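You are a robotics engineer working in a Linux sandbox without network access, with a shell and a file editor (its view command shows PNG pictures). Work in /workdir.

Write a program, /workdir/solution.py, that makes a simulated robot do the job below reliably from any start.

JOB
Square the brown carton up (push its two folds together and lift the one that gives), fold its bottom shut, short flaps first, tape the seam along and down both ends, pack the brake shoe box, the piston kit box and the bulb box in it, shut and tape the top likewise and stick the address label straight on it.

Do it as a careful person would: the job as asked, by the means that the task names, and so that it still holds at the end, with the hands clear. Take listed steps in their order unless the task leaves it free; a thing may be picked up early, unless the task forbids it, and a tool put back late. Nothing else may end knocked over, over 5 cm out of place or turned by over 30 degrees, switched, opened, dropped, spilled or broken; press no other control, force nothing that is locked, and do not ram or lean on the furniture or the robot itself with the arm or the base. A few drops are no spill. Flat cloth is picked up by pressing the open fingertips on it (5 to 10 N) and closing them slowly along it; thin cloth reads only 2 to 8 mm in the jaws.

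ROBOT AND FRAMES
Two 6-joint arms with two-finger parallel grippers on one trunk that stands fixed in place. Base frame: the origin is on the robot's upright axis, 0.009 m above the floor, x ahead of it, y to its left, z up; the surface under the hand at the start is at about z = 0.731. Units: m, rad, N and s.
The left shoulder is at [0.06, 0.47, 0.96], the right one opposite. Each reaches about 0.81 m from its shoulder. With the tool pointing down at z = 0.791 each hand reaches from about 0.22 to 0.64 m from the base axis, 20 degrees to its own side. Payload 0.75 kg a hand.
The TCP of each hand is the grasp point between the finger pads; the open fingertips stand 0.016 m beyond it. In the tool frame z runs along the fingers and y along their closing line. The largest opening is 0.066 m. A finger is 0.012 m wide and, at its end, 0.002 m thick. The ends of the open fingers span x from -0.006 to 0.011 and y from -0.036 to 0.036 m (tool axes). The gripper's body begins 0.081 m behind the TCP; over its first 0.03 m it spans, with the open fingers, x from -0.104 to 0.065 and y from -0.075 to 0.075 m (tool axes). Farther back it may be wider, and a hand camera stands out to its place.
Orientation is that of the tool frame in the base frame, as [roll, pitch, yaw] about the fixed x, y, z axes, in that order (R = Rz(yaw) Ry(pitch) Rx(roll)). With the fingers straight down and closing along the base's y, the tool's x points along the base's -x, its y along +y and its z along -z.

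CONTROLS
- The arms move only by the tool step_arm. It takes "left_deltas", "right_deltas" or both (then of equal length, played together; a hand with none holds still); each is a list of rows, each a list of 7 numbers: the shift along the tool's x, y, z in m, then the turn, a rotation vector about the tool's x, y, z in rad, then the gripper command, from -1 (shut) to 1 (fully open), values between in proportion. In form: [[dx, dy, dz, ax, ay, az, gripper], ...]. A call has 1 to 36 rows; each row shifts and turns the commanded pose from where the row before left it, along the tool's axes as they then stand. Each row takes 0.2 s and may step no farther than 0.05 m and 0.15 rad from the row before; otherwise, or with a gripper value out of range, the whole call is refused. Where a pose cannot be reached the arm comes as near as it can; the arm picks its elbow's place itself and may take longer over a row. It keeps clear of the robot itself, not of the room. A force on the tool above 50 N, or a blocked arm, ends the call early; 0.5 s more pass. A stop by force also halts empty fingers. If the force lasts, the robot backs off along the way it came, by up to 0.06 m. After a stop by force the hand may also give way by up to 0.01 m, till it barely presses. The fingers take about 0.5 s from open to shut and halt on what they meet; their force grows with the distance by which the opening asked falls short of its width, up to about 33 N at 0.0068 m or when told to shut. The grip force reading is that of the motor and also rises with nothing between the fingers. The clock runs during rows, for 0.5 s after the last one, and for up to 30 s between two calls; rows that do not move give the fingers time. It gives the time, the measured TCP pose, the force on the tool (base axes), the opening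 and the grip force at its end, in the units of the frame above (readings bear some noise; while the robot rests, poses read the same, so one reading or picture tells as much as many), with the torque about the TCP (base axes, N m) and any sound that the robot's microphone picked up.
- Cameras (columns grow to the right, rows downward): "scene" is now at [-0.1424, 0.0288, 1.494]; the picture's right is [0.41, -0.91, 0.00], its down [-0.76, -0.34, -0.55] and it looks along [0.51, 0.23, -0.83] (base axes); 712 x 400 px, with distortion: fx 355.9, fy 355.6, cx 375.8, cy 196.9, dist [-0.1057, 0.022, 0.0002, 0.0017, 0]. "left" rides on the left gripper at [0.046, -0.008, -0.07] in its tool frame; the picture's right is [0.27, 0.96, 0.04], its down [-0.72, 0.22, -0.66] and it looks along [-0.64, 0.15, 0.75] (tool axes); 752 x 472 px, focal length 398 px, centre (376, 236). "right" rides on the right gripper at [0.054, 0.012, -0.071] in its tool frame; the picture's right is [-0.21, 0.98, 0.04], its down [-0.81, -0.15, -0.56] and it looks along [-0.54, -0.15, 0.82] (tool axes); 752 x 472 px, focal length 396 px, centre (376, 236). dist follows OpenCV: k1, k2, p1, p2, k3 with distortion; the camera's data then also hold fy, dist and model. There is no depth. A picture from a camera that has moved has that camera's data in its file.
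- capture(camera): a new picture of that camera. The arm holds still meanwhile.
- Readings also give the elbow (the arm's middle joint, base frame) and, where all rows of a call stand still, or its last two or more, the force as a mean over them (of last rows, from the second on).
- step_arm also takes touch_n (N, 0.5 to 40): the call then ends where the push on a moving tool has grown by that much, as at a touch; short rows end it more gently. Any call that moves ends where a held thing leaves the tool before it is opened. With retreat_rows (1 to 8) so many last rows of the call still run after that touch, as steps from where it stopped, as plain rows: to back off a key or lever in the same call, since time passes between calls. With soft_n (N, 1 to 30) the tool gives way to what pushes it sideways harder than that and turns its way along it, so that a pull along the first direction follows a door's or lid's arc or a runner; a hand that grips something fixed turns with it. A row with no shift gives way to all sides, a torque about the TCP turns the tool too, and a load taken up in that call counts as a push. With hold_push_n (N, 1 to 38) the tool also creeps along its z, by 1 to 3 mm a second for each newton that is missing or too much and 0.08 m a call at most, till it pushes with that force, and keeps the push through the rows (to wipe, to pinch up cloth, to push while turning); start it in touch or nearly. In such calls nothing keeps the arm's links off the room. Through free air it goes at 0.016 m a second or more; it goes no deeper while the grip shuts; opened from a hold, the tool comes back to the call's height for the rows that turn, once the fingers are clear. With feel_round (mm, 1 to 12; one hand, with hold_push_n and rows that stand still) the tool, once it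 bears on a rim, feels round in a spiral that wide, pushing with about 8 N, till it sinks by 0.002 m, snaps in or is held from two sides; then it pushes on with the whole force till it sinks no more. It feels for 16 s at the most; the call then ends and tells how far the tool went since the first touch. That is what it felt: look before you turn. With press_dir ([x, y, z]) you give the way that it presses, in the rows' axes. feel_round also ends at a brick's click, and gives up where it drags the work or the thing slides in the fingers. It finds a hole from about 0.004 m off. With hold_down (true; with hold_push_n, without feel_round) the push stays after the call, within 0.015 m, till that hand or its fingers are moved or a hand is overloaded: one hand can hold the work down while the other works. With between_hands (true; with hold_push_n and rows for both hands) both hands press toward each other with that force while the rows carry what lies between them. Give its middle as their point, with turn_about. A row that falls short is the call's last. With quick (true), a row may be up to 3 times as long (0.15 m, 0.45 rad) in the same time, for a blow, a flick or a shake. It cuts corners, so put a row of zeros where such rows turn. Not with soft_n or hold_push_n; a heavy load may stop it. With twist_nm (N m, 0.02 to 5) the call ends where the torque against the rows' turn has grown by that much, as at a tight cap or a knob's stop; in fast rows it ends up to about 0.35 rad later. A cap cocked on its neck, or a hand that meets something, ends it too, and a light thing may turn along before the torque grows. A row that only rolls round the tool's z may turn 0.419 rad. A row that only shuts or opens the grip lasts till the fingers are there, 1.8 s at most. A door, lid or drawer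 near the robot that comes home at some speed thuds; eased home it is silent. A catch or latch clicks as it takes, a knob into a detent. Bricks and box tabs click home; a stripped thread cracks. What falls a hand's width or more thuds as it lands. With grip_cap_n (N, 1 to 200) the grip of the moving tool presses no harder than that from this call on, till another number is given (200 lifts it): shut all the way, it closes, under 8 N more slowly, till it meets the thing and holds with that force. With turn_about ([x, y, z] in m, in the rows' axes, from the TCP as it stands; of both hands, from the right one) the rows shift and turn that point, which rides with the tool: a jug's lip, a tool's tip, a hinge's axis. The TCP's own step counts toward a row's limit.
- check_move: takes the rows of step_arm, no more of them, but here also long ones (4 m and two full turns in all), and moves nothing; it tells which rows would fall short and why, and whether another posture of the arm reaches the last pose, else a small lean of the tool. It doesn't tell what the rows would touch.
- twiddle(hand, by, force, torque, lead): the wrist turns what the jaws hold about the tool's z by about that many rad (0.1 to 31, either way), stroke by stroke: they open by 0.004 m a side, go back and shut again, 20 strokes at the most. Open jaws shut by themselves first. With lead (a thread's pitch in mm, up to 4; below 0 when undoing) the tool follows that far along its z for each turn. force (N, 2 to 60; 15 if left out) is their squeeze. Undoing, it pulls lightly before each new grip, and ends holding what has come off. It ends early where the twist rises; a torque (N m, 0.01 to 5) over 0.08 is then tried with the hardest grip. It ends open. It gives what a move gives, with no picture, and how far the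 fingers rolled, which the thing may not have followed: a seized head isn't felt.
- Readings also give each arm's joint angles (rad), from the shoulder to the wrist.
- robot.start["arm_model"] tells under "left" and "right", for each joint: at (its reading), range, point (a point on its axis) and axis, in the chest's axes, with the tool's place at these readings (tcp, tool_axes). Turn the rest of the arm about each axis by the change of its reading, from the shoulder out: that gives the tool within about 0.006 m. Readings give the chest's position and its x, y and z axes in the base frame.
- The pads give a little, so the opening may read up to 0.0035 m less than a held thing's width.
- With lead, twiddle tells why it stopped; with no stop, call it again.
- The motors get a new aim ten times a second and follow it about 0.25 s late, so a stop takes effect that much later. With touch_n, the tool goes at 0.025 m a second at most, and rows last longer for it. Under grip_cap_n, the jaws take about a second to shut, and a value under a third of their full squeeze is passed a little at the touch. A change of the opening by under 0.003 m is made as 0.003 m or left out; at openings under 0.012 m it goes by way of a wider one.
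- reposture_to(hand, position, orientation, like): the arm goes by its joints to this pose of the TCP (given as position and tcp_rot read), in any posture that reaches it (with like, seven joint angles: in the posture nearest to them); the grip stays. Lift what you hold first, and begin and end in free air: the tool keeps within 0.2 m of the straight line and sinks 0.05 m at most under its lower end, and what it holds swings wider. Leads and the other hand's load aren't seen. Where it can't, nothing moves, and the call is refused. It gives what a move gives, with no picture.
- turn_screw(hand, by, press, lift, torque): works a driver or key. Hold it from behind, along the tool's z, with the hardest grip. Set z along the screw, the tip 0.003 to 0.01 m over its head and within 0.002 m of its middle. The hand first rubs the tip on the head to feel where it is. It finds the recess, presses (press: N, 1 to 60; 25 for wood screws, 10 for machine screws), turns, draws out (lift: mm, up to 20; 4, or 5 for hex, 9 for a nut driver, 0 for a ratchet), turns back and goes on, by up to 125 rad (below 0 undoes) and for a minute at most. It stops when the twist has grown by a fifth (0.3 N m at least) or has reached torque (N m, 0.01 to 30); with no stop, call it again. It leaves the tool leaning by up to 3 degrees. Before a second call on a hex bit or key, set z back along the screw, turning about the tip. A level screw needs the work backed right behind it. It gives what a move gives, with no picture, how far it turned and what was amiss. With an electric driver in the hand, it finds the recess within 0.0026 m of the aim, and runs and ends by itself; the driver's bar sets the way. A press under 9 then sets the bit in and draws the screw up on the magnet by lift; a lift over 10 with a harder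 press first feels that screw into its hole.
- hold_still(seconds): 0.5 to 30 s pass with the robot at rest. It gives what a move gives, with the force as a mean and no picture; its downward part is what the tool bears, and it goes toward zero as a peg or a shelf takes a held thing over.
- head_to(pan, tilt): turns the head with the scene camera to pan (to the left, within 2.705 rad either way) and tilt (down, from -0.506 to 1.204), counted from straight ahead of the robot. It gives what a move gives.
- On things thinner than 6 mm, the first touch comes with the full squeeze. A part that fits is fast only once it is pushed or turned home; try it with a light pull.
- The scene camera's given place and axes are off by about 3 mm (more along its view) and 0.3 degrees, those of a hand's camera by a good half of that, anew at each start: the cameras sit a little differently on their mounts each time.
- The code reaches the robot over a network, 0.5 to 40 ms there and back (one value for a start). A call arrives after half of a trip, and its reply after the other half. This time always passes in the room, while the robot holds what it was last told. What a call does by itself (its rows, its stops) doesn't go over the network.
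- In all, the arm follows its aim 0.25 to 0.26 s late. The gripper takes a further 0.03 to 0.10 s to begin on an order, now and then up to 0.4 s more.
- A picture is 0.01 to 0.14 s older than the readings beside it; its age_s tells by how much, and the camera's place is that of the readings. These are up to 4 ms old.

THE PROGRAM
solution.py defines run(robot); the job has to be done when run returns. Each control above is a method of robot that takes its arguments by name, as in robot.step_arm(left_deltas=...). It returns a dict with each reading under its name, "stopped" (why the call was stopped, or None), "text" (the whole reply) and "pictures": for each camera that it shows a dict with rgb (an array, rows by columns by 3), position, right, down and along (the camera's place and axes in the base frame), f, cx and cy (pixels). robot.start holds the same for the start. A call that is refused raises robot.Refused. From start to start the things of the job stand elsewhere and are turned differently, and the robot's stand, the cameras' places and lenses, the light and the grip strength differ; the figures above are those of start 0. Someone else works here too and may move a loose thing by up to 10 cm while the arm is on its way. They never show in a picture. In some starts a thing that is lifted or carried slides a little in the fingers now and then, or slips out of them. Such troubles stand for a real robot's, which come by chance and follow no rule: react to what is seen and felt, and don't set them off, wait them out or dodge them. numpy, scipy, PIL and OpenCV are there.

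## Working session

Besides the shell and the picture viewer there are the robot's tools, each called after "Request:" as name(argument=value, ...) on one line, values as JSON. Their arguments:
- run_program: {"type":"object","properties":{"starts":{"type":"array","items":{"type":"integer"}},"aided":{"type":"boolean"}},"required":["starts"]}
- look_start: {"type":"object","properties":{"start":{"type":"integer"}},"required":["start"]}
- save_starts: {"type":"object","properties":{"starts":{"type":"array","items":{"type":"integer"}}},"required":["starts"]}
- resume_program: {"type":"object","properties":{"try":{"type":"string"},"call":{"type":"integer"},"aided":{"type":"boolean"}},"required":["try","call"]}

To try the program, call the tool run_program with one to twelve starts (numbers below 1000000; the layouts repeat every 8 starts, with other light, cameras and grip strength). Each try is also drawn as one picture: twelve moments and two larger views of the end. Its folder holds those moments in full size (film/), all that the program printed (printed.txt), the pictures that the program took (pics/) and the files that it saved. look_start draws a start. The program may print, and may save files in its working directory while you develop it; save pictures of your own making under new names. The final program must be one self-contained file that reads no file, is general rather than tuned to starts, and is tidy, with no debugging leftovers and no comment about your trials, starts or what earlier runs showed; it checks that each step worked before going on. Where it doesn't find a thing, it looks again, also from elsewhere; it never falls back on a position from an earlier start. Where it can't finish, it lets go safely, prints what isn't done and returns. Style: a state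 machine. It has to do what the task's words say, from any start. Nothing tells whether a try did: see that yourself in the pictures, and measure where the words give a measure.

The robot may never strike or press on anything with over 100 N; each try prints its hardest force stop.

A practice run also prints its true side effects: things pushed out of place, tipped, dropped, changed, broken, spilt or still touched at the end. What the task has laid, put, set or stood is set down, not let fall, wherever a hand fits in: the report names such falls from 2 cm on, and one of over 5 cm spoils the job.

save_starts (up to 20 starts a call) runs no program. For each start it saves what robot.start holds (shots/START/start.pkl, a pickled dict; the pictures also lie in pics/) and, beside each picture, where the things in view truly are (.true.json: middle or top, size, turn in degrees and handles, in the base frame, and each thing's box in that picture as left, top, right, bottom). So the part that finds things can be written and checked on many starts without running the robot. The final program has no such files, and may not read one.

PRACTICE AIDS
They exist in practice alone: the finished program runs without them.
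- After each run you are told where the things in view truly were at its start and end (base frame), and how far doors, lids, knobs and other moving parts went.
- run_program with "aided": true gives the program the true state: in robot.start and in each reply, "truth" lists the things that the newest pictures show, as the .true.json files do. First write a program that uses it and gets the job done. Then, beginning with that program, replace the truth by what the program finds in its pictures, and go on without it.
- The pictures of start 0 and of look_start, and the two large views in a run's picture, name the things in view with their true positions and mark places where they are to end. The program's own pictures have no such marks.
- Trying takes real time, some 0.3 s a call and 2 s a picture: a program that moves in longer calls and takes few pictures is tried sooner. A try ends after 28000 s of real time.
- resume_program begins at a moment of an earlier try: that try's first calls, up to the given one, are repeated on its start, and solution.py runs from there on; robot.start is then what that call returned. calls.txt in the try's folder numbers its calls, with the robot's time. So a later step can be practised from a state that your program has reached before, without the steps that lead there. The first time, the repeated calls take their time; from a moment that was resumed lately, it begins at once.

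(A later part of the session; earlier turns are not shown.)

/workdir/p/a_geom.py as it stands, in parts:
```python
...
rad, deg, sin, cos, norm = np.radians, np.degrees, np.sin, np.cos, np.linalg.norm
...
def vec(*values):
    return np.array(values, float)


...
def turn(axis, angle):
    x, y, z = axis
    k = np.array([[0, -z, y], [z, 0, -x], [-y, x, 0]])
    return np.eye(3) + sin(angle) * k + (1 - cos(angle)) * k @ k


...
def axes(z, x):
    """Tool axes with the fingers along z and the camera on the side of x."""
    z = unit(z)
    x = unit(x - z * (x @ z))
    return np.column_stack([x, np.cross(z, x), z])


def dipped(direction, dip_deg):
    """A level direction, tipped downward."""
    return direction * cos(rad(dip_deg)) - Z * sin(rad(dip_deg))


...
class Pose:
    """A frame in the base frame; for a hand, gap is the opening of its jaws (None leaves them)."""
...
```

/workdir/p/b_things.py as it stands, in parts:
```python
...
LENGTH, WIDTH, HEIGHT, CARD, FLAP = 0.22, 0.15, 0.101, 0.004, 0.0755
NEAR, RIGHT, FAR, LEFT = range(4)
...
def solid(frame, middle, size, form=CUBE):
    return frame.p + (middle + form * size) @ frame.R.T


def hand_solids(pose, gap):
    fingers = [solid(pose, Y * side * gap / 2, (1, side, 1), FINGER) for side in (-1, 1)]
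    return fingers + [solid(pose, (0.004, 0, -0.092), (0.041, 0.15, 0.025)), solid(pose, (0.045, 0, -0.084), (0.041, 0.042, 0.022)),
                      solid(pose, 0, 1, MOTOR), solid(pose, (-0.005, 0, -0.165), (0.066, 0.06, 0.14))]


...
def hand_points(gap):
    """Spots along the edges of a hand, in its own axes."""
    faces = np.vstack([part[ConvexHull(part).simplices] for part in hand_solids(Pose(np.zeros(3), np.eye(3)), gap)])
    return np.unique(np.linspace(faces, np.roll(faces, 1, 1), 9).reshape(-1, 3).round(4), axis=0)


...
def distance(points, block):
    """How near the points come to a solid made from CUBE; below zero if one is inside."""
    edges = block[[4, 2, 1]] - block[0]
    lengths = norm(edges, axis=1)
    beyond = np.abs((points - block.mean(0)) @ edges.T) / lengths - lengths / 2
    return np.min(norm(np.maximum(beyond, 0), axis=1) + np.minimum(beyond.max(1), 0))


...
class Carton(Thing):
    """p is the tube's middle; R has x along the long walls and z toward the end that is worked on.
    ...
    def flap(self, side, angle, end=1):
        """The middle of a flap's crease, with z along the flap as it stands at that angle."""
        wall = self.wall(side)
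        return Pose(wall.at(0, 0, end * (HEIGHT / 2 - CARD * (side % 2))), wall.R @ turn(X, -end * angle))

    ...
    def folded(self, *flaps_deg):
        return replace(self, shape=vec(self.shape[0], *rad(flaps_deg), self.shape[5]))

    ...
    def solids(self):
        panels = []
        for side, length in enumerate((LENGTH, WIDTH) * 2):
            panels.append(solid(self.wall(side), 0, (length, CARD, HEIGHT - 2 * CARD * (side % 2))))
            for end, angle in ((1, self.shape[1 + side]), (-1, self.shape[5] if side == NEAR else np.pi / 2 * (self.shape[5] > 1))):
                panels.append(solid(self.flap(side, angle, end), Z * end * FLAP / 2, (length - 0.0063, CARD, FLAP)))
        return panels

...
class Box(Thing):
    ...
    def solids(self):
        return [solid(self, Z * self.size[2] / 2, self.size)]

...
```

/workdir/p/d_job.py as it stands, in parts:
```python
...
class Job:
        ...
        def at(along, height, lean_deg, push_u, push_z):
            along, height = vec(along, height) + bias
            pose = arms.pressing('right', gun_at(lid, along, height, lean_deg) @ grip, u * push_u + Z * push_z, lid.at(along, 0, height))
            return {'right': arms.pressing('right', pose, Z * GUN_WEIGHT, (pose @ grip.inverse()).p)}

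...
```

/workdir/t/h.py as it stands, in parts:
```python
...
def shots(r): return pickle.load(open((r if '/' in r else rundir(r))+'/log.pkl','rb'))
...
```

Request:
run_program(starts=[20,23,24,25,26], aided=true)

```text
start 20: the program ran to its end; ended at 497 s after 273 calls; force stops 0; side effects: pa carton back bottom is still touched; pa carton front bottom is still touched; pa gun is still touched; picture: runs/099_start20/film.png
truly, at the start (base frame, m): brown carton middle [0.413, -0.099, 0.747], turned -83.0 degrees; brake shoe box middle [0.404, 0.141, 0.767], turned -93.0 degrees; brown carton inside top [0.369, -0.105, 0.824], turned -83.0 degrees; piston kit box middle [0.57, 0.072, 0.769], turned 48.0 degrees; bulb box middle [0.506, 0.171, 0.765], turned 95.0 degrees; address label middle [0.685, 0.166, 0.82], turned -104.0 degrees; brown carton left bottom flap middle [0.324, -0.075, 0.754], turned to 0.0 degrees (shut 90.0, open 0.0); brown carton front bottom flap middle [0.325, -0.11, 0.747], turned to 0.0 degrees (shut 90.0, open 0.0); brown carton left wall middle [0.408, -0.064, 0.754], turned to 2.0 degrees (shut 90.0, open 0.0); brown carton back bottom flap middle [0.344, -0.259, 0.756], turned to 0.0 degrees (shut 90.0, open 0.0); brown carton back wall middle [0.432, -0.248, 0.756], turned to 178.0 degrees (shut 90.0, open 0.0); brown carton left top flap middle [0.493, -0.054, 0.754], turned to 0.0 degrees (shut 90.0, open 0.0); brown carton front top flap middle [0.501, -0.088, 0.747], turned to 0.0 degrees (shut 90.0, open 0.0); brown carton back top flap middle [0.52, -0.237, 0.756], turned to 0.0 degrees (shut 90.0, open 0.0)
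truly, at the end (base frame, m): brown carton middle [0.335, -0.126, 0.872], turned -62.0 degrees; brake shoe box middle [0.405, 0.147, 0.767], turned -92.0 degrees; brown carton inside top [0.403, -0.09, 0.916], turned -62.0 degrees; piston kit box middle [0.57, 0.072, 0.769], turned 48.0 degrees; bulb box middle [0.506, 0.171, 0.765], turned 95.0 degrees; brown carton left bottom flap middle [0.368, -0.021, 0.918], turned to 90.0 degrees (shut 90.0, open 0.0); brown carton back bottom flap middle [0.434, -0.066, 0.922], turned to 90.3 degrees (shut 90.0, open 0.0); red tape gun middle [0.635, -0.404, 1.199], turned -74.0 degrees; brown carton front bottom flap middle [0.368, -0.108, 0.922], turned to 90.3 degrees (shut 90.0, open 0.0); brown carton left wall middle [0.349, 0.012, 0.872], turned to 92.4 degrees (shut 90.0, open 0.0); brown carton back wall middle [0.467, -0.049, 0.872], turned to 87.6 degrees (shut 90.0, open 0.0); brown carton right bottom flap middle [0.434, -0.153, 0.918], turned to 90.0 degrees (shut 90.0, open 0.0); brown carton left top flap middle [0.349, 0.011, 0.787], turned to 1.1 degrees (shut 90.0, open 0.0); brown carton back top flap middle [0.469, -0.048, 0.783], turned to -2.3 degrees (shut 90.0, open 0.0); brown carton front top flap middle [0.337, -0.125, 0.783], turned to 4.2 degrees (shut 90.0, open 0.0); carton leaflet middle [0.744, -0.191, 0.878], turned -105.0 degrees
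truly, parts that move: brown carton left bottom flap turns from 90 (shut) to 0 (open) degrees: 0 at the start, 0 to 136.3 on the way, 90 at the end; brown carton front bottom flap turns from 90 (shut) to 0 (open) degrees: 0 at the start, -0.2 to 90.3 on the way, 90.3 at the end; brown carton left wall turns from 90 (shut) to 0 (open) degrees: 2 at the start, 2 to 135 on the way, 92.4 at the end; brown carton back bottom flap turns from 90 (shut) to 0 (open) degrees: 0 at the start, 0 to 90.3 on the way, 90.3 at the end; brown carton back wall turns from 90 (shut) to 0 (open) degrees: 178 at the start, 45 to 178 on the way, 87.6 at the end; brown carton left top flap turns from 90 (shut) to 0 (open) degrees: 0 at the start, -0.1 to 1.1 on the way, 1.1 at the end; brown carton front top flap turns from 90 (shut) to 0 (open) degrees: 0 at the start, -1.7 to 4.2 on the way, 4.2 at the end; brown carton back top flap turns from 90 (shut) to 0 (open) degrees: 0 at the start, -2.3 to 2.5 on the way, -2.3 at the end
fold_short: a short flap is jammed
tape: it found no way there; nothing moved

start 23: the program ran to its end; ended at 478 s after 259 calls; force stops 0; side effects: pa carton back bottom is still touched; pa carton front bottom is still touched; pa gun is still touched; picture: runs/099_start23/film.png
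truly, at the start (base frame, m): brown carton middle [0.45, -0.101, 0.735], turned -104.0 degrees; brake shoe box middle [0.383, 0.111, 0.753], turned -89.0 degrees; brown carton inside top [0.406, -0.091, 0.812], turned -104.0 degrees; piston kit box middle [0.535, 0.115, 0.755], turned 61.0 degrees; bulb box middle [0.459, 0.134, 0.751], turned 67.0 degrees; address label middle [0.654, 0.095, 0.808], turned -104.0 degrees; brown carton back bottom flap middle [0.327, -0.225, 0.744], turned to 0.0 degrees (shut 90.0, open 0.0); brown carton left bottom flap middle [0.376, -0.047, 0.742], turned to 0.0 degrees (shut 90.0, open 0.0); brown carton front bottom flap middle [0.363, -0.08, 0.735], turned to 0.0 degrees (shut 90.0, open 0.0); brown carton back wall middle [0.413, -0.247, 0.744], turned to 178.0 degrees (shut 90.0, open 0.0); brown carton left wall middle [0.458, -0.067, 0.742], turned to 2.0 degrees (shut 90.0, open 0.0); brown carton back top flap middle [0.499, -0.269, 0.744], turned to 0.0 degrees (shut 90.0, open 0.0); brown carton front top flap middle [0.536, -0.123, 0.735], turned to 0.0 degrees (shut 90.0, open 0.0); brown carton left top flap middle [0.54, -0.088, 0.742], turned to 0.0 degrees (shut 90.0, open 0.0); label feeder middle [0.679, 0.088, 0.771], turned -104.0 degrees
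truly, at the end (base frame, m): brown carton middle [0.338, -0.121, 0.86], turned -71.0 degrees; brake shoe box middle [0.363, 0.17, 0.753], turned -82.0 degrees; brown carton inside top [0.411, -0.096, 0.904], turned -71.0 degrees; piston kit box middle [0.535, 0.115, 0.755], turned 61.0 degrees; bulb box middle [0.46, 0.137, 0.751], turned 65.0 degrees; address label middle [0.654, 0.095, 0.808], turned -104.0 degrees; brown carton left bottom flap middle [0.388, -0.023, 0.906], turned to 90.0 degrees (shut 90.0, open 0.0); brown carton back bottom flap middle [0.445, -0.078, 0.91], turned to 89.7 degrees (shut 90.0, open 0.0); red tape gun middle [0.632, -0.417, 1.2], turned -86.0 degrees; brown carton front bottom flap middle [0.374, -0.109, 0.91], turned to 90.3 degrees (shut 90.0, open 0.0); brown carton left wall middle [0.374, 0.013, 0.86], turned to 92.4 degrees (shut 90.0, open 0.0); brown carton back wall middle [0.482, -0.065, 0.86], turned to 87.6 degrees (shut 90.0, open 0.0); brown carton right bottom flap middle [0.432, -0.163, 0.906], turned to 90.0 degrees (shut 90.0, open 0.0); brown carton left top flap middle [0.374, 0.013, 0.775], turned to 0.1 degrees (shut 90.0, open 0.0); brown carton back top flap middle [0.482, -0.065, 0.771], turned to -0.8 degrees (shut 90.0, open 0.0); brown carton front top flap middle [0.34, -0.12, 0.771], turned to 2.4 degrees (shut 90.0, open 0.0)
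truly, parts that move: brown carton back bottom flap turns from 90 (shut) to 0 (open) degrees: 0 at the start, -0.9 to 90.3 on the way, 89.7 at the end; brown carton left bottom flap turns from 90 (shut) to 0 (open) degrees: 0 at the start, -0.1 to 97.5 on the way, 90 at the end; brown carton front bottom flap turns from 90 (shut) to 0 (open) degrees: 0 at the start, -0.8 to 90.3 on the way, 90.3 at the end; brown carton back wall turns from 90 (shut) to 0 (open) degrees: 178 at the start, 45 to 178 on the way, 87.6 at the end; brown carton left wall turns from 90 (shut) to 0 (open) degrees: 2 at the start, 2 to 135 on the way, 92.4 at the end; brown carton back top flap turns from 90 (shut) to 0 (open) degrees: 0 at the start, -0.8 to 1.5 on the way, -0.8 at the end; brown carton front top flap turns from 90 (shut) to 0 (open) degrees: 0 at the start, -1.3 to 2.4 on the way, 2.4 at the end; brown carton left top flap turns from 90 (shut) to 0 (open) degrees: 0 at the start, 0 to 0.1 on the way, 0.1 at the end
fold_near: the near flap has not come down on the short ones
tape: it found no way there; nothing moved

start 24: the program ran to its end; ended at 379 s after 211 calls; force stops 0; side effects: pa gun is still touched; picture: runs/099_start24/film.png
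truly, at the start (base frame, m): brown carton middle [0.451, -0.077, 0.733], turned -102.0 degrees; brake shoe box middle [0.369, 0.165, 0.751], turned -101.0 degrees; brown carton inside top [0.407, -0.068, 0.81], turned -102.0 degrees; piston kit box middle [0.481, 0.194, 0.752], turned -119.0 degrees; bulb box middle [0.538, 0.12, 0.749], turned -104.0 degrees; address label middle [0.648, 0.126, 0.806], turned -102.0 degrees; brown carton front bottom flap middle [0.364, -0.059, 0.733], turned to 0.0 degrees (shut 90.0, open 0.0); brown carton left bottom flap middle [0.375, -0.025, 0.74], turned to 0.0 degrees (shut 90.0, open 0.0); brown carton back bottom flap middle [0.333, -0.205, 0.742], turned to 0.0 degrees (shut 90.0, open 0.0); brown carton left wall middle [0.459, -0.043, 0.74], turned to 2.0 degrees (shut 90.0, open 0.0); brown carton back wall middle [0.42, -0.224, 0.742], turned to 178.0 degrees (shut 90.0, open 0.0); brown carton left top flap middle [0.542, -0.061, 0.74], turned to 0.0 degrees (shut 90.0, open 0.0); brown carton front top flap middle [0.538, -0.096, 0.733], turned to 0.0 degrees (shut 90.0, open 0.0); brown carton back top flap middle [0.506, -0.243, 0.742], turned to 0.0 degrees (shut 90.0, open 0.0); carton leaflet middle [0.722, -0.213, 0.864], turned -102.0 degrees
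truly, at the end (base frame, m): brown carton middle [0.354, -0.094, 0.858], turned -60.0 degrees; brake shoe box middle [0.369, 0.165, 0.751], turned -101.0 degrees; brown carton inside top [0.421, -0.056, 0.902], turned -60.0 degrees; piston kit box middle [0.481, 0.194, 0.752], turned -119.0 degrees; bulb box middle [0.538, 0.12, 0.749], turned -104.0 degrees; address label middle [0.648, 0.126, 0.806], turned -102.0 degrees; red tape gun middle [0.631, -0.398, 1.307], turned -62.0 degrees; brown carton left wall middle [0.365, 0.041, 0.858], turned to 90.1 degrees (shut 90.0, open 0.0); brown carton left bottom flap middle [0.384, 0.008, 0.906], turned to 87.3 degrees (shut 90.0, open 0.0); brown carton back bottom flap middle [0.461, -0.032, 0.931], turned to 52.7 degrees (shut 90.0, open 0.0)
truly, parts that move: brown carton front bottom flap turns from 90 (shut) to 0 (open) degrees: 0 at the start, -0.3 to 90.3 on the way, 52.9 at the end; brown carton left bottom flap turns from 90 (shut) to 0 (open) degrees: 0 at the start, 0 to 137.4 on the way, 87.3 at the end; brown carton back bottom flap turns from 90 (shut) to 0 (open) degrees: 0 at the start, 0 to 90.2 on the way, 52.7 at the end; brown carton left wall turns from 90 (shut) to 0 (open) degrees: 2 at the start, 2 to 135 on the way, 90.1 at the end; brown carton back wall turns from 90 (shut) to 0 (open) degrees: 178 at the start, 45 to 178 on the way, 89.9 at the end; brown carton left top flap turns from 90 (shut) to 0 (open) degrees: 0 at the start, 0 to 0 on the way, -0 at the end; brown carton front top flap turns from 90 (shut) to 0 (open) degrees: 0 at the start, -1 to 4.9 on the way, 1.3 at the end; brown carton back top flap turns from 90 (shut) to 0 (open) degrees: 0 at the start, -1.6 to 2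 on the way, -0.1 at the end
tape: it found no way there; nothing moved
recover: it found no way there; nothing moved

start 25: the program ran to its end; ended at 508 s after 275 calls; force stops 0; side effects: pa carton back bottom is still touched; pa carton front bottom is still touched; pa gun is still touched; picture: runs/099_start25/film.png
truly, at the start (base frame, m): brake shoe box middle [0.297, 0.317, 0.769], turned -70.0 degrees; brown carton inside top [0.302, 0.033, 0.827], turned -64.0 degrees; piston kit box middle [0.38, 0.297, 0.77], turned -79.0 degrees; bulb box middle [0.448, 0.305, 0.767], turned -91.0 degrees; address label middle [0.546, 0.308, 0.824], turned -106.0 degrees; brown carton front bottom flap middle [0.262, 0.014, 0.75], turned to 0.0 degrees (shut 90.0, open 0.0); brown carton left bottom flap middle [0.25, 0.047, 0.757], turned to 0.0 degrees (shut 90.0, open 0.0); brown carton left wall middle [0.326, 0.084, 0.757], turned to 2.0 degrees (shut 90.0, open 0.0); brown carton back bottom flap middle [0.328, -0.121, 0.759], turned to 0.0 degrees (shut 90.0, open 0.0); brown carton back wall middle [0.408, -0.082, 0.759], turned to 178.0 degrees (shut 90.0, open 0.0); brown carton left top flap middle [0.403, 0.122, 0.757], turned to 0.0 degrees (shut 90.0, open 0.0); brown carton front top flap middle [0.422, 0.092, 0.75], turned to 0.0 degrees (shut 90.0, open 0.0); label feeder middle [0.571, 0.301, 0.786], turned -106.0 degrees; brown carton back top flap middle [0.488, -0.042, 0.759], turned to 0.0 degrees (shut 90.0, open 0.0); carton leaflet middle [0.689, -0.02, 0.881], turned -89.0 degrees
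truly, at the end (base frame, m): brown carton middle [0.321, -0.144, 0.875], turned -62.0 degrees; brake shoe box middle [0.297, 0.317, 0.769], turned -70.0 degrees; brown carton inside top [0.388, -0.108, 0.919], turned -62.0 degrees; piston kit box middle [0.38, 0.297, 0.77], turned -79.0 degrees; bulb box middle [0.448, 0.305, 0.767], turned -91.0 degrees; address label middle [0.546, 0.308, 0.824], turned -106.0 degrees; brown carton left bottom flap middle [0.354, -0.044, 0.922], turned to 90.0 degrees (shut 90.0, open 0.0); brown carton back bottom flap middle [0.424, -0.091, 0.925], turned to 90.3 degrees (shut 90.0, open 0.0); brown carton front bottom flap middle [0.354, -0.126, 0.925], turned to 90.3 degrees (shut 90.0, open 0.0); red tape gun middle [0.636, -0.396, 1.202], turned -81.0 degrees; brown carton left wall middle [0.337, -0.01, 0.875], turned to 89.1 degrees (shut 90.0, open 0.0); brown carton back wall middle [0.457, -0.073, 0.875], turned to 90.9 degrees (shut 90.0, open 0.0); brown carton right bottom flap middle [0.424, -0.173, 0.922], turned to 90.0 degrees (shut 90.0, open 0.0); brown carton left top flap middle [0.337, -0.01, 0.79], turned to -0.0 degrees (shut 90.0, open 0.0); brown carton back top flap middle [0.458, -0.073, 0.786], turned to -1.1 degrees (shut 90.0, open 0.0); brown carton front top flap middle [0.324, -0.142, 0.786], turned to 5.3 degrees (shut 90.0, open 0.0)
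truly, parts that move: brown carton front bottom flap turns from 90 (shut) to 0 (open) degrees: 0 at the start, -0.6 to 90.3 on the way, 90.3 at the end; brown carton left bottom flap turns from 90 (shut) to 0 (open) degrees: 0 at the start, 0 to 136.4 on the way, 90 at the end; brown carton left wall turns from 90 (shut) to 0 (open) degrees: 2 at the start, 2 to 135 on the way, 89.1 at the end; brown carton back bottom flap turns from 90 (shut) to 0 (open) degrees: 0 at the start, 0 to 90.3 on the way, 90.3 at the end; brown carton back wall turns from 90 (shut) to 0 (open) degrees: 178 at the start, 45 to 178 on the way, 90.9 at the end; brown carton left top flap turns from 90 (shut) to 0 (open) degrees: 0 at the start, 0 to 0 on the way, -0 at the end; brown carton front top flap turns from 90 (shut) to 0 (open) degrees: 0 at the start, -6.1 to 5.3 on the way, 5.3 at the end; brown carton back top flap turns from 90 (shut) to 0 (open) degrees: 0 at the start, -1.1 to 7.6 on the way, -1.1 at the end
fold_short: a short flap is jammed
tape: it found no way there; nothing moved

start 26: the program ran to its end; ended at 373 s after 215 calls; force stops 0; side effects: pa gun is still touched; picture: runs/099_start26/film.png
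truly, at the start (base frame, m): brown carton middle [0.442, -0.044, 0.735], turned -92.0 degrees; brake shoe box middle [0.481, 0.22, 0.755], turned -77.0 degrees; brown carton inside top [0.398, -0.042, 0.812], turned -92.0 degrees; piston kit box middle [0.571, 0.183, 0.756], turned -102.0 degrees; bulb box middle [0.65, 0.227, 0.753], turned -93.0 degrees; address label middle [0.742, 0.218, 0.809], turned -97.0 degrees; brown carton left bottom flap middle [0.359, -0.005, 0.742], turned to 0.0 degrees (shut 90.0, open 0.0); brown carton front bottom flap middle [0.353, -0.04, 0.735], turned to 0.0 degrees (shut 90.0, open 0.0); brown carton back bottom flap middle [0.347, -0.19, 0.744], turned to 0.0 degrees (shut 90.0, open 0.0); brown carton left wall middle [0.444, -0.009, 0.742], turned to 2.0 degrees (shut 90.0, open 0.0); brown carton back wall middle [0.436, -0.194, 0.744], turned to 178.0 degrees (shut 90.0, open 0.0); brown carton left top flap middle [0.528, -0.013, 0.742], turned to 0.0 degrees (shut 90.0, open 0.0); brown carton front top flap middle [0.531, -0.048, 0.735], turned to 0.0 degrees (shut 90.0, open 0.0); brown carton back top flap middle [0.524, -0.198, 0.744], turned to 0.0 degrees (shut 90.0, open 0.0)
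truly, at the end (base frame, m): brown carton middle [0.348, -0.096, 0.86], turned -60.0 degrees; brake shoe box middle [0.481, 0.22, 0.755], turned -77.0 degrees; brown carton inside top [0.414, -0.058, 0.905], turned -60.0 degrees; piston kit box middle [0.571, 0.183, 0.756], turned -102.0 degrees; bulb box middle [0.65, 0.227, 0.753], turned -93.0 degrees; address label middle [0.742, 0.218, 0.809], turned -97.0 degrees; red tape gun middle [0.627, -0.381, 1.296], turned -60.0 degrees; brown carton left wall middle [0.358, 0.039, 0.86], turned to 89.9 degrees (shut 90.0, open 0.0); brown carton left bottom flap middle [0.377, 0.006, 0.909], turned to 87.2 degrees (shut 90.0, open 0.0); brown carton back bottom flap middle [0.454, -0.034, 0.934], turned to 52.8 degrees (shut 90.0, open 0.0)
truly, parts that move: brown carton left bottom flap turns from 90 (shut) to 0 (open) degrees: 0 at the start, 0 to 140.3 on the way, 87.2 at the end; brown carton front bottom flap turns from 90 (shut) to 0 (open) degrees: 0 at the start, 0 to 90.3 on the way, 52.8 at the end; brown carton back bottom flap turns from 90 (shut) to 0 (open) degrees: 0 at the start, 0 to 90.3 on the way, 52.8 at the end; brown carton left wall turns from 90 (shut) to 0 (open) degrees: 2 at the start, 2 to 135 on the way, 89.9 at the end; brown carton back wall turns from 90 (shut) to 0 (open) degrees: 178 at the start, 45 to 178 on the way, 90.1 at the end; brown carton left top flap turns from 90 (shut) to 0 (open) degrees: 0 at the start, 0 to 0 on the way, -0 at the end; brown carton front top flap turns from 90 (shut) to 0 (open) degrees: 0 at the start, 0 to 4.6 on the way, 1.3 at the end; brown carton back top flap turns from 90 (shut) to 0 (open) degrees: 0 at the start, -1.7 to 1.8 on the way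, 0.6 at the end
tape: it found no way there; nothing moved
recover: it found no way there; nothing moved
```

```bash
cd /workdir; ./LS 099 | cut -c1-200
```

```text
099_start20: == 17 recover call 272 t=497
40:  [49] TROUBLE a short flap is jammed | sq87 bl110 br139 tb2 tf-2
87:  [83] TROUBLE it found no way there; nothing moved r(622,-389,1242) lag(-22,-50,-82) F(12,0,-2) w22 | sq92 bb90 bf90 bl90 br90 tb-2 tf4 droop2
099_start23: == 17 recover call 258 t=478
49:  [54] TROUBLE the near flap has not come down on the short ones | sq92 bb75 bf55 bl89 add(654,95,808)-104/0
82:  [76] TROUBLE it found no way there; nothing moved r(622,-394,1240) lag(-41,-38,-100) F(12,0,-3) w22 | sq92 bb90 bf90 bl90 br90 tf2 add(654,95,808)-104/0 droop-0
099_start24: == 13 recover call 209 t=379
65:  [65] TROUBLE it found no way there; nothing moved r(622,-398,1248) lag(-7,-32,-95) F(11,0,-3) w22 | sq92 bb90 bf90 bl90 br90 tb-2 tf5 add(648,126,806)-102/0 droop-0
67:  [66] TROUBLE it found no way there; nothing moved | sq90 bb53 bl87 add(648,126,806)-102/0 droop-1
099_start25: == 17 recover call 274 t=508
40:  [51] TROUBLE a short flap is jammed | sq87 bl87 br81 tb8 tf-6 add(546,308,824)-106/0
87:  [85] TROUBLE it found no way there; nothing moved r(618,-384,1244) lag(-24,-74,-75) F(13,0,-5) w22 | sq89 bb90 bf90 bl90 br90 tf5 add(546,308,824)-106/0 droop1
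099_start26: == 13 recover call 213 t=373
64:  [66] TROUBLE it found no way there; nothing moved r(620,-389,1240) lag(-4,-39,-87) F(8,0,-4) w22 | sq92 bb90 bf90 bl90 br90 tb-2 tf5 add(742,218,809)-97/0 droop1
66:  [67] TROUBLE it found no way there; nothing moved | sq90 bb53 bl87 add(742,218,809)-97/0 droop1
```

```bash
cd /workdir && for s in 20 23 24 25 26; do echo $s; ./LB 099_start$s | awk '/ fold_short call/{n++} n==1&&/^==/&&!/fold_short/{exit} n==1' | sed -E 's/add\(.*\/0//; s/ w0//g' | grep -v confirm | sed 1d | cut -c1-130; done; python3 - <<'EOF'
exec(open('/workdir/t/h.py').read())
for r in('099_start23','099_start20'):
  last=None
  for i,s in enumerate(shots(r)):
    for t in s['truth']:
        if t['name']=='brake shoe box':
            if last is not None and norm(vec(*t['centre'])-last[0])>.002: print(r,last[1],i,s['job']['state'],s['tag'],t['centre'])
            last=vec(*t['centre']),i
EOF
```

```text
20
  [41] look carto(388,-94,872,-67) by(1,0,0) 89,-1,1,2,0,1 0.86 | sq90 
  [43] 30 l(350,-27,994) lag(0,1,-8) r(426,-161,994) lag(-1,0,-7) | sq89 bl29 br29 
  [44] 65 l(363,-57,962) lag(0,1,-8) r(412,-129,960) lag(0,-3,-5) | sq89 bl63 br66 
  [45] 100 l(366,-65,916) lag(-1,2,-8) r(408,-122,914) lag(1,-3,-4) | sq89 bl98 br101 
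  [46] 48 l(356,-40,981) lag(-1,1,3) r(422,-148,982) lag(0,-1,2) | sq89 bl50 br52 
  [47] 95 l(354,-29,931) lag(-3,1,-5) r(424,-159,936) lag(0,-2,-8) | sq87 bl89 br93 
  [48] 142 l(354,-22,905) lag(-6,5,-8) r(426,-152,930) lag(2,-19,-32) | sq87 bl110 br139 tb2 tf-2
  [49] TROUBLE a short flap is jammed | sq87 bl110 br139 tb2 tf-2
23
  [39] look carto(408,-93,858,-67) by(0,1,1) 86,0,3,3,-2,1 0.91 | sq87 
  [41] 30 l(370,-26,982) lag(-2,1,-10) r(446,-163,980) lag(0,1,-7) | sq86 bl29 br28 
  [42] 65 l(380,-57,949) lag(-1,1,-10) r(432,-129,945) lag(2,-2,-5) | sq87 bl64 br66 
  [43] 100 l(385,-66,907) lag(-3,2,-12) r(429,-122,899) lag(2,-1,-4) | sq88 bl98 br101 
  [44] 48 l(374,-39,965) lag(0,0,5) r(441,-149,969) lag(1,1,1) | sq87 bl51 br52 
  [45] 95 l(372,-28,919) lag(-2,1,-7) r(443,-158,923) lag(1,-2,-9) | sq87 bl84 br52 
  [46] 142 l(367,-17,888) lag(0,2,-5) r(446,-171,884) lag(2,0,-1) | sq87 bl57 br52
  [47] 65 l(366,-17,942) lag(0,0,5) r(447,-169,946) lag(2,-1,1) | sq86 bl51 br52 
  [48] look carto(375,-18,858,-76) by(-33,76,-9) 86,-3,67,1,68,-1 0.84 | sq86 bl51 br52 
24
  [40] look carto(412,-68,857,-71) by(0,-2,0) 92,0,3,3,-2,0 0.94 | sq92 
  [42] 30 l(381,2,980) lag(-1,1,-9) r(446,-138,980) lag(-3,0,-9) | sq92 bl30 br28 tb2 
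  [43] 65 l(391,-29,946) lag(0,2,-8) r(431,-107,946) lag(-1,-2,-8) | sq92 bl65 br65 
  [44] 100 l(395,-36,899) lag(-1,2,-6) r(429,-100,899) lag(-1,-2,-6) | sq92 bl101 br101 
  [45] 48 l(385,-10,967) lag(0,0,2) r(440,-125,965) lag(-1,-1,4) | sq91 bl52 br52 
  [46] 95 l(383,2,917) lag(-2,0,-6) r(444,-136,919) lag(-3,-1,-7) | sq88 bl96 br94 
  [47] 142 l(379,10,888) lag(-2,3,-7) r(446,-143,890) lag(-1,-5,-8) | sq88 bl137 br140 
  [48] 65 l(378,11,944) lag(0,1,2) r(447,-146,943) lag(-1,-1,3) | sq88 bl72 br74 
  [49] look carto(413,-64,857,-69) by(1,4,2) 87,-2,73,2,68,1 0.96 | sq88 bl72 br74 
25
  [43] look carto(382,-112,875,-68) by(1,-1,2) 89,4,2,3,2,1 0.83 | sq90 
  [45] 30 l(344,-43,998) lag(2,0,-9) r(418,-181,997) lag(-1,0,-7) | sq90 bl28 br28 
  [46] 65 l(356,-74,966) lag(1,1,-10) r(405,-148,964) lag(0,-3,-6) | sq90 bl62 br65 
  [47] 100 l(360,-83,919) lag(0,3,-8) r(401,-142,914) lag(1,-1,-2) | sq90 bl99 br103 
  [48] 48 l(351,-55,982) lag(-1,-1,4) r(413,-167,982) lag(1,0,4) | sq89 bl51 br53
  [49] 95 l(349,-45,941) lag(-3,1,-12) r(417,-180,940) lag(-1,0,-10) | sq87 bl83 br77 tb2 
  [50] 142 l(358,-45,935) lag(-15,11,-36) r(422,-174,940) lag(-3,-16,-40) | sq87 bl87 br81 tb8 tf-6 
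  [51] TROUBLE a short flap is jammed | sq87 bl87 br81 tb8 tf-6 
26
  [41] look carto(407,-66,859,-68) by(-1,-1,2) 89,-1,1,1,-1,1 0.92 | sq90 
  [43] 30 l(371,3,980) lag(0,1,-7) r(443,-134,981) lag(-1,-1,-8) | sq90 bl31 br28 
  [44] 65 l(383,-28,948) lag(0,1,-8) r(430,-101,947) lag(0,-4,-6) | sq90 bl65 br66 
  [45] 100 l(386,-36,903) lag(0,2,-7) r(426,-95,901) lag(1,-2,-5) | sq90 bl101 br101 
  [46] 48 l(377,-9,967) lag(0,0,4) r(437,-121,966) lag(1,-1,5) | sq90 bl51 br52 
  [47] 95 l(374,1,921) lag(-1,1,-8) r(442,-133,920) lag(-2,0,-6) | sq88 bl95 br96 
  [48] 142 l(370,11,892) lag(-1,2,-8) r(444,-139,890) lag(0,-5,-6) | sq88 bl140 br137 
  [49] 65 l(368,12,946) lag(0,0,3) r(445,-143,944) lag(1,0,4) | sq87 bl74 br72 
  [50] look carto(408,-65,859,-67) by(0,0,1) 87,-1,69,1,68,1 0.94 | sq87 bl74 br72 
099_start23 44 45 fold_short 95 [0.378, 0.128, 0.753]
099_start23 45 46 fold_short 142 [0.375, 0.155, 0.753]
099_start23 46 47 fold_short 65 [0.373, 0.157, 0.753]
099_start23 52 53 fold_near near [0.37, 0.162, 0.753]
099_start23 54 55 check_place look carton [0.363, 0.17, 0.753]
099_start20 49 50 check_place look carton [0.405, 0.145, 0.767]
099_start20 52 53 shift lifted [0.405, 0.147, 0.767]
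```

```bash
cd /workdir && export OPENBLAS_NUM_THREADS=1; cat > t/fs.py <<'EOF'
exec(open('/workdir/t/h.py').read())
c=Carton(np.zeros(3),np.eye(3),rad([90,0,0,0,0,0]));S=c.solids();HP=hand_points(0.0);u,w=X,Y
FG=np.vstack(hand_solids(Pose(np.zeros(3),np.eye(3)),0)[:2])
def pose(a,dip,tw,lean,cam,beyond):
    R=axes(dipped(-u,dip),w*cam)@turn(Y,rad(-lean));R=max((R@turn(Z,rad(tw*s)) for s in(1,-1)),key=lambda R:-R[0,0])
    side=np.sign(R[0,1]-R[2,1]);k=beyond/0.046
    loc=vec(-0.004-0.013*k,side*(0.002+0.018*k),0.016-beyond)
    return Pose(c.flap(RIGHT,rad(a)).at(0,-CARD/2,FLAP)-R@loc,R)
for a in(130,140):
  for tw in(20,30,40):
    for lean in(0,8):
      o=[]
      for dip in(a-66,a-62,a-58):
        P=pose(a,dip,tw,lean,-1,0.012);V=solid(P,0,1,HP);body=V[HP[:,2]<-0.025]
        o.append(f"dip{dip}: long {min(distance(V,S[k]) for k in(0,1,6,7))*1000:.0f} own {min(distance(body,S[3]),distance(body,c.folded(0,a,0,a).solids()[4]))*1000:.0f} mid {V[:,0].min()*1000:.0f} low {V[:,2].min()*1000+52:.0f}")
      print(a,tw,lean,' | '.join(o))
EOF
python3 t/fs.py
```

```text
130 20 0 dip64: long -1 own -1 mid 11 low 43 | dip68: long -1 own 2 mid 3 low 42 | dip72: long -1 own 5 mid -5 low 42
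130 20 8 dip64: long -2 own -0 mid 10 low 43 | dip68: long -2 own 2 mid 2 low 42 | dip72: long -2 own 5 mid -5 low 41
130 30 0 dip64: long 1 own -1 mid 12 low 43 | dip68: long -1 own 2 mid 4 low 43 | dip72: long -1 own 4 mid -4 low 42
130 30 8 dip64: long -1 own -1 mid 12 low 43 | dip68: long -1 own 2 mid 4 low 43 | dip72: long -1 own 4 mid -3 low 42
130 40 0 dip64: long 10 own -1 mid 15 low 43 | dip68: long 6 own 2 mid 7 low 43 | dip72: long 1 own 4 mid -0 low 42
130 40 8 dip64: long -2 own -1 mid 16 low 43 | dip68: long -2 own 1 mid 8 low 43 | dip72: long -2 own 4 mid 1 low 42
140 20 0 dip74: long -2 own -1 mid 1 low 32 | dip78: long -1 own 2 mid -6 low 31 | dip82: long -1 own 5 mid -13 low 31
140 20 8 dip74: long -2 own -0 mid 0 low 31 | dip78: long -2 own 2 mid -7 low 30 | dip82: long -2 own 5 mid -13 low 30
140 30 0 dip74: long -1 own -1 mid 2 low 32 | dip78: long -2 own 2 mid -6 low 31 | dip82: long -1 own 4 mid -12 low 31
140 30 8 dip74: long -1 own -1 mid 2 low 32 | dip78: long -1 own 2 mid -5 low 31 | dip82: long -1 own 4 mid -12 low 30
140 40 0 dip74: long 5 own -1 mid 5 low 32 | dip78: long 1 own 2 mid -2 low 31 | dip82: long 0 own 4 mid -9 low 31
140 40 8 dip74: long -2 own -1 mid 6 low 32 | dip78: long -2 own 1 mid -1 low 32 | dip82: long -2 own 4 mid -8 low 31
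```

```bash
cd /workdir && wc -l p/*.py
```

```text
  320 p/a_geom.py
  214 p/b_things.py
  312 p/c_eyes.py
  735 p/d_job.py
   63 p/z_dev.py
 1644 total
```

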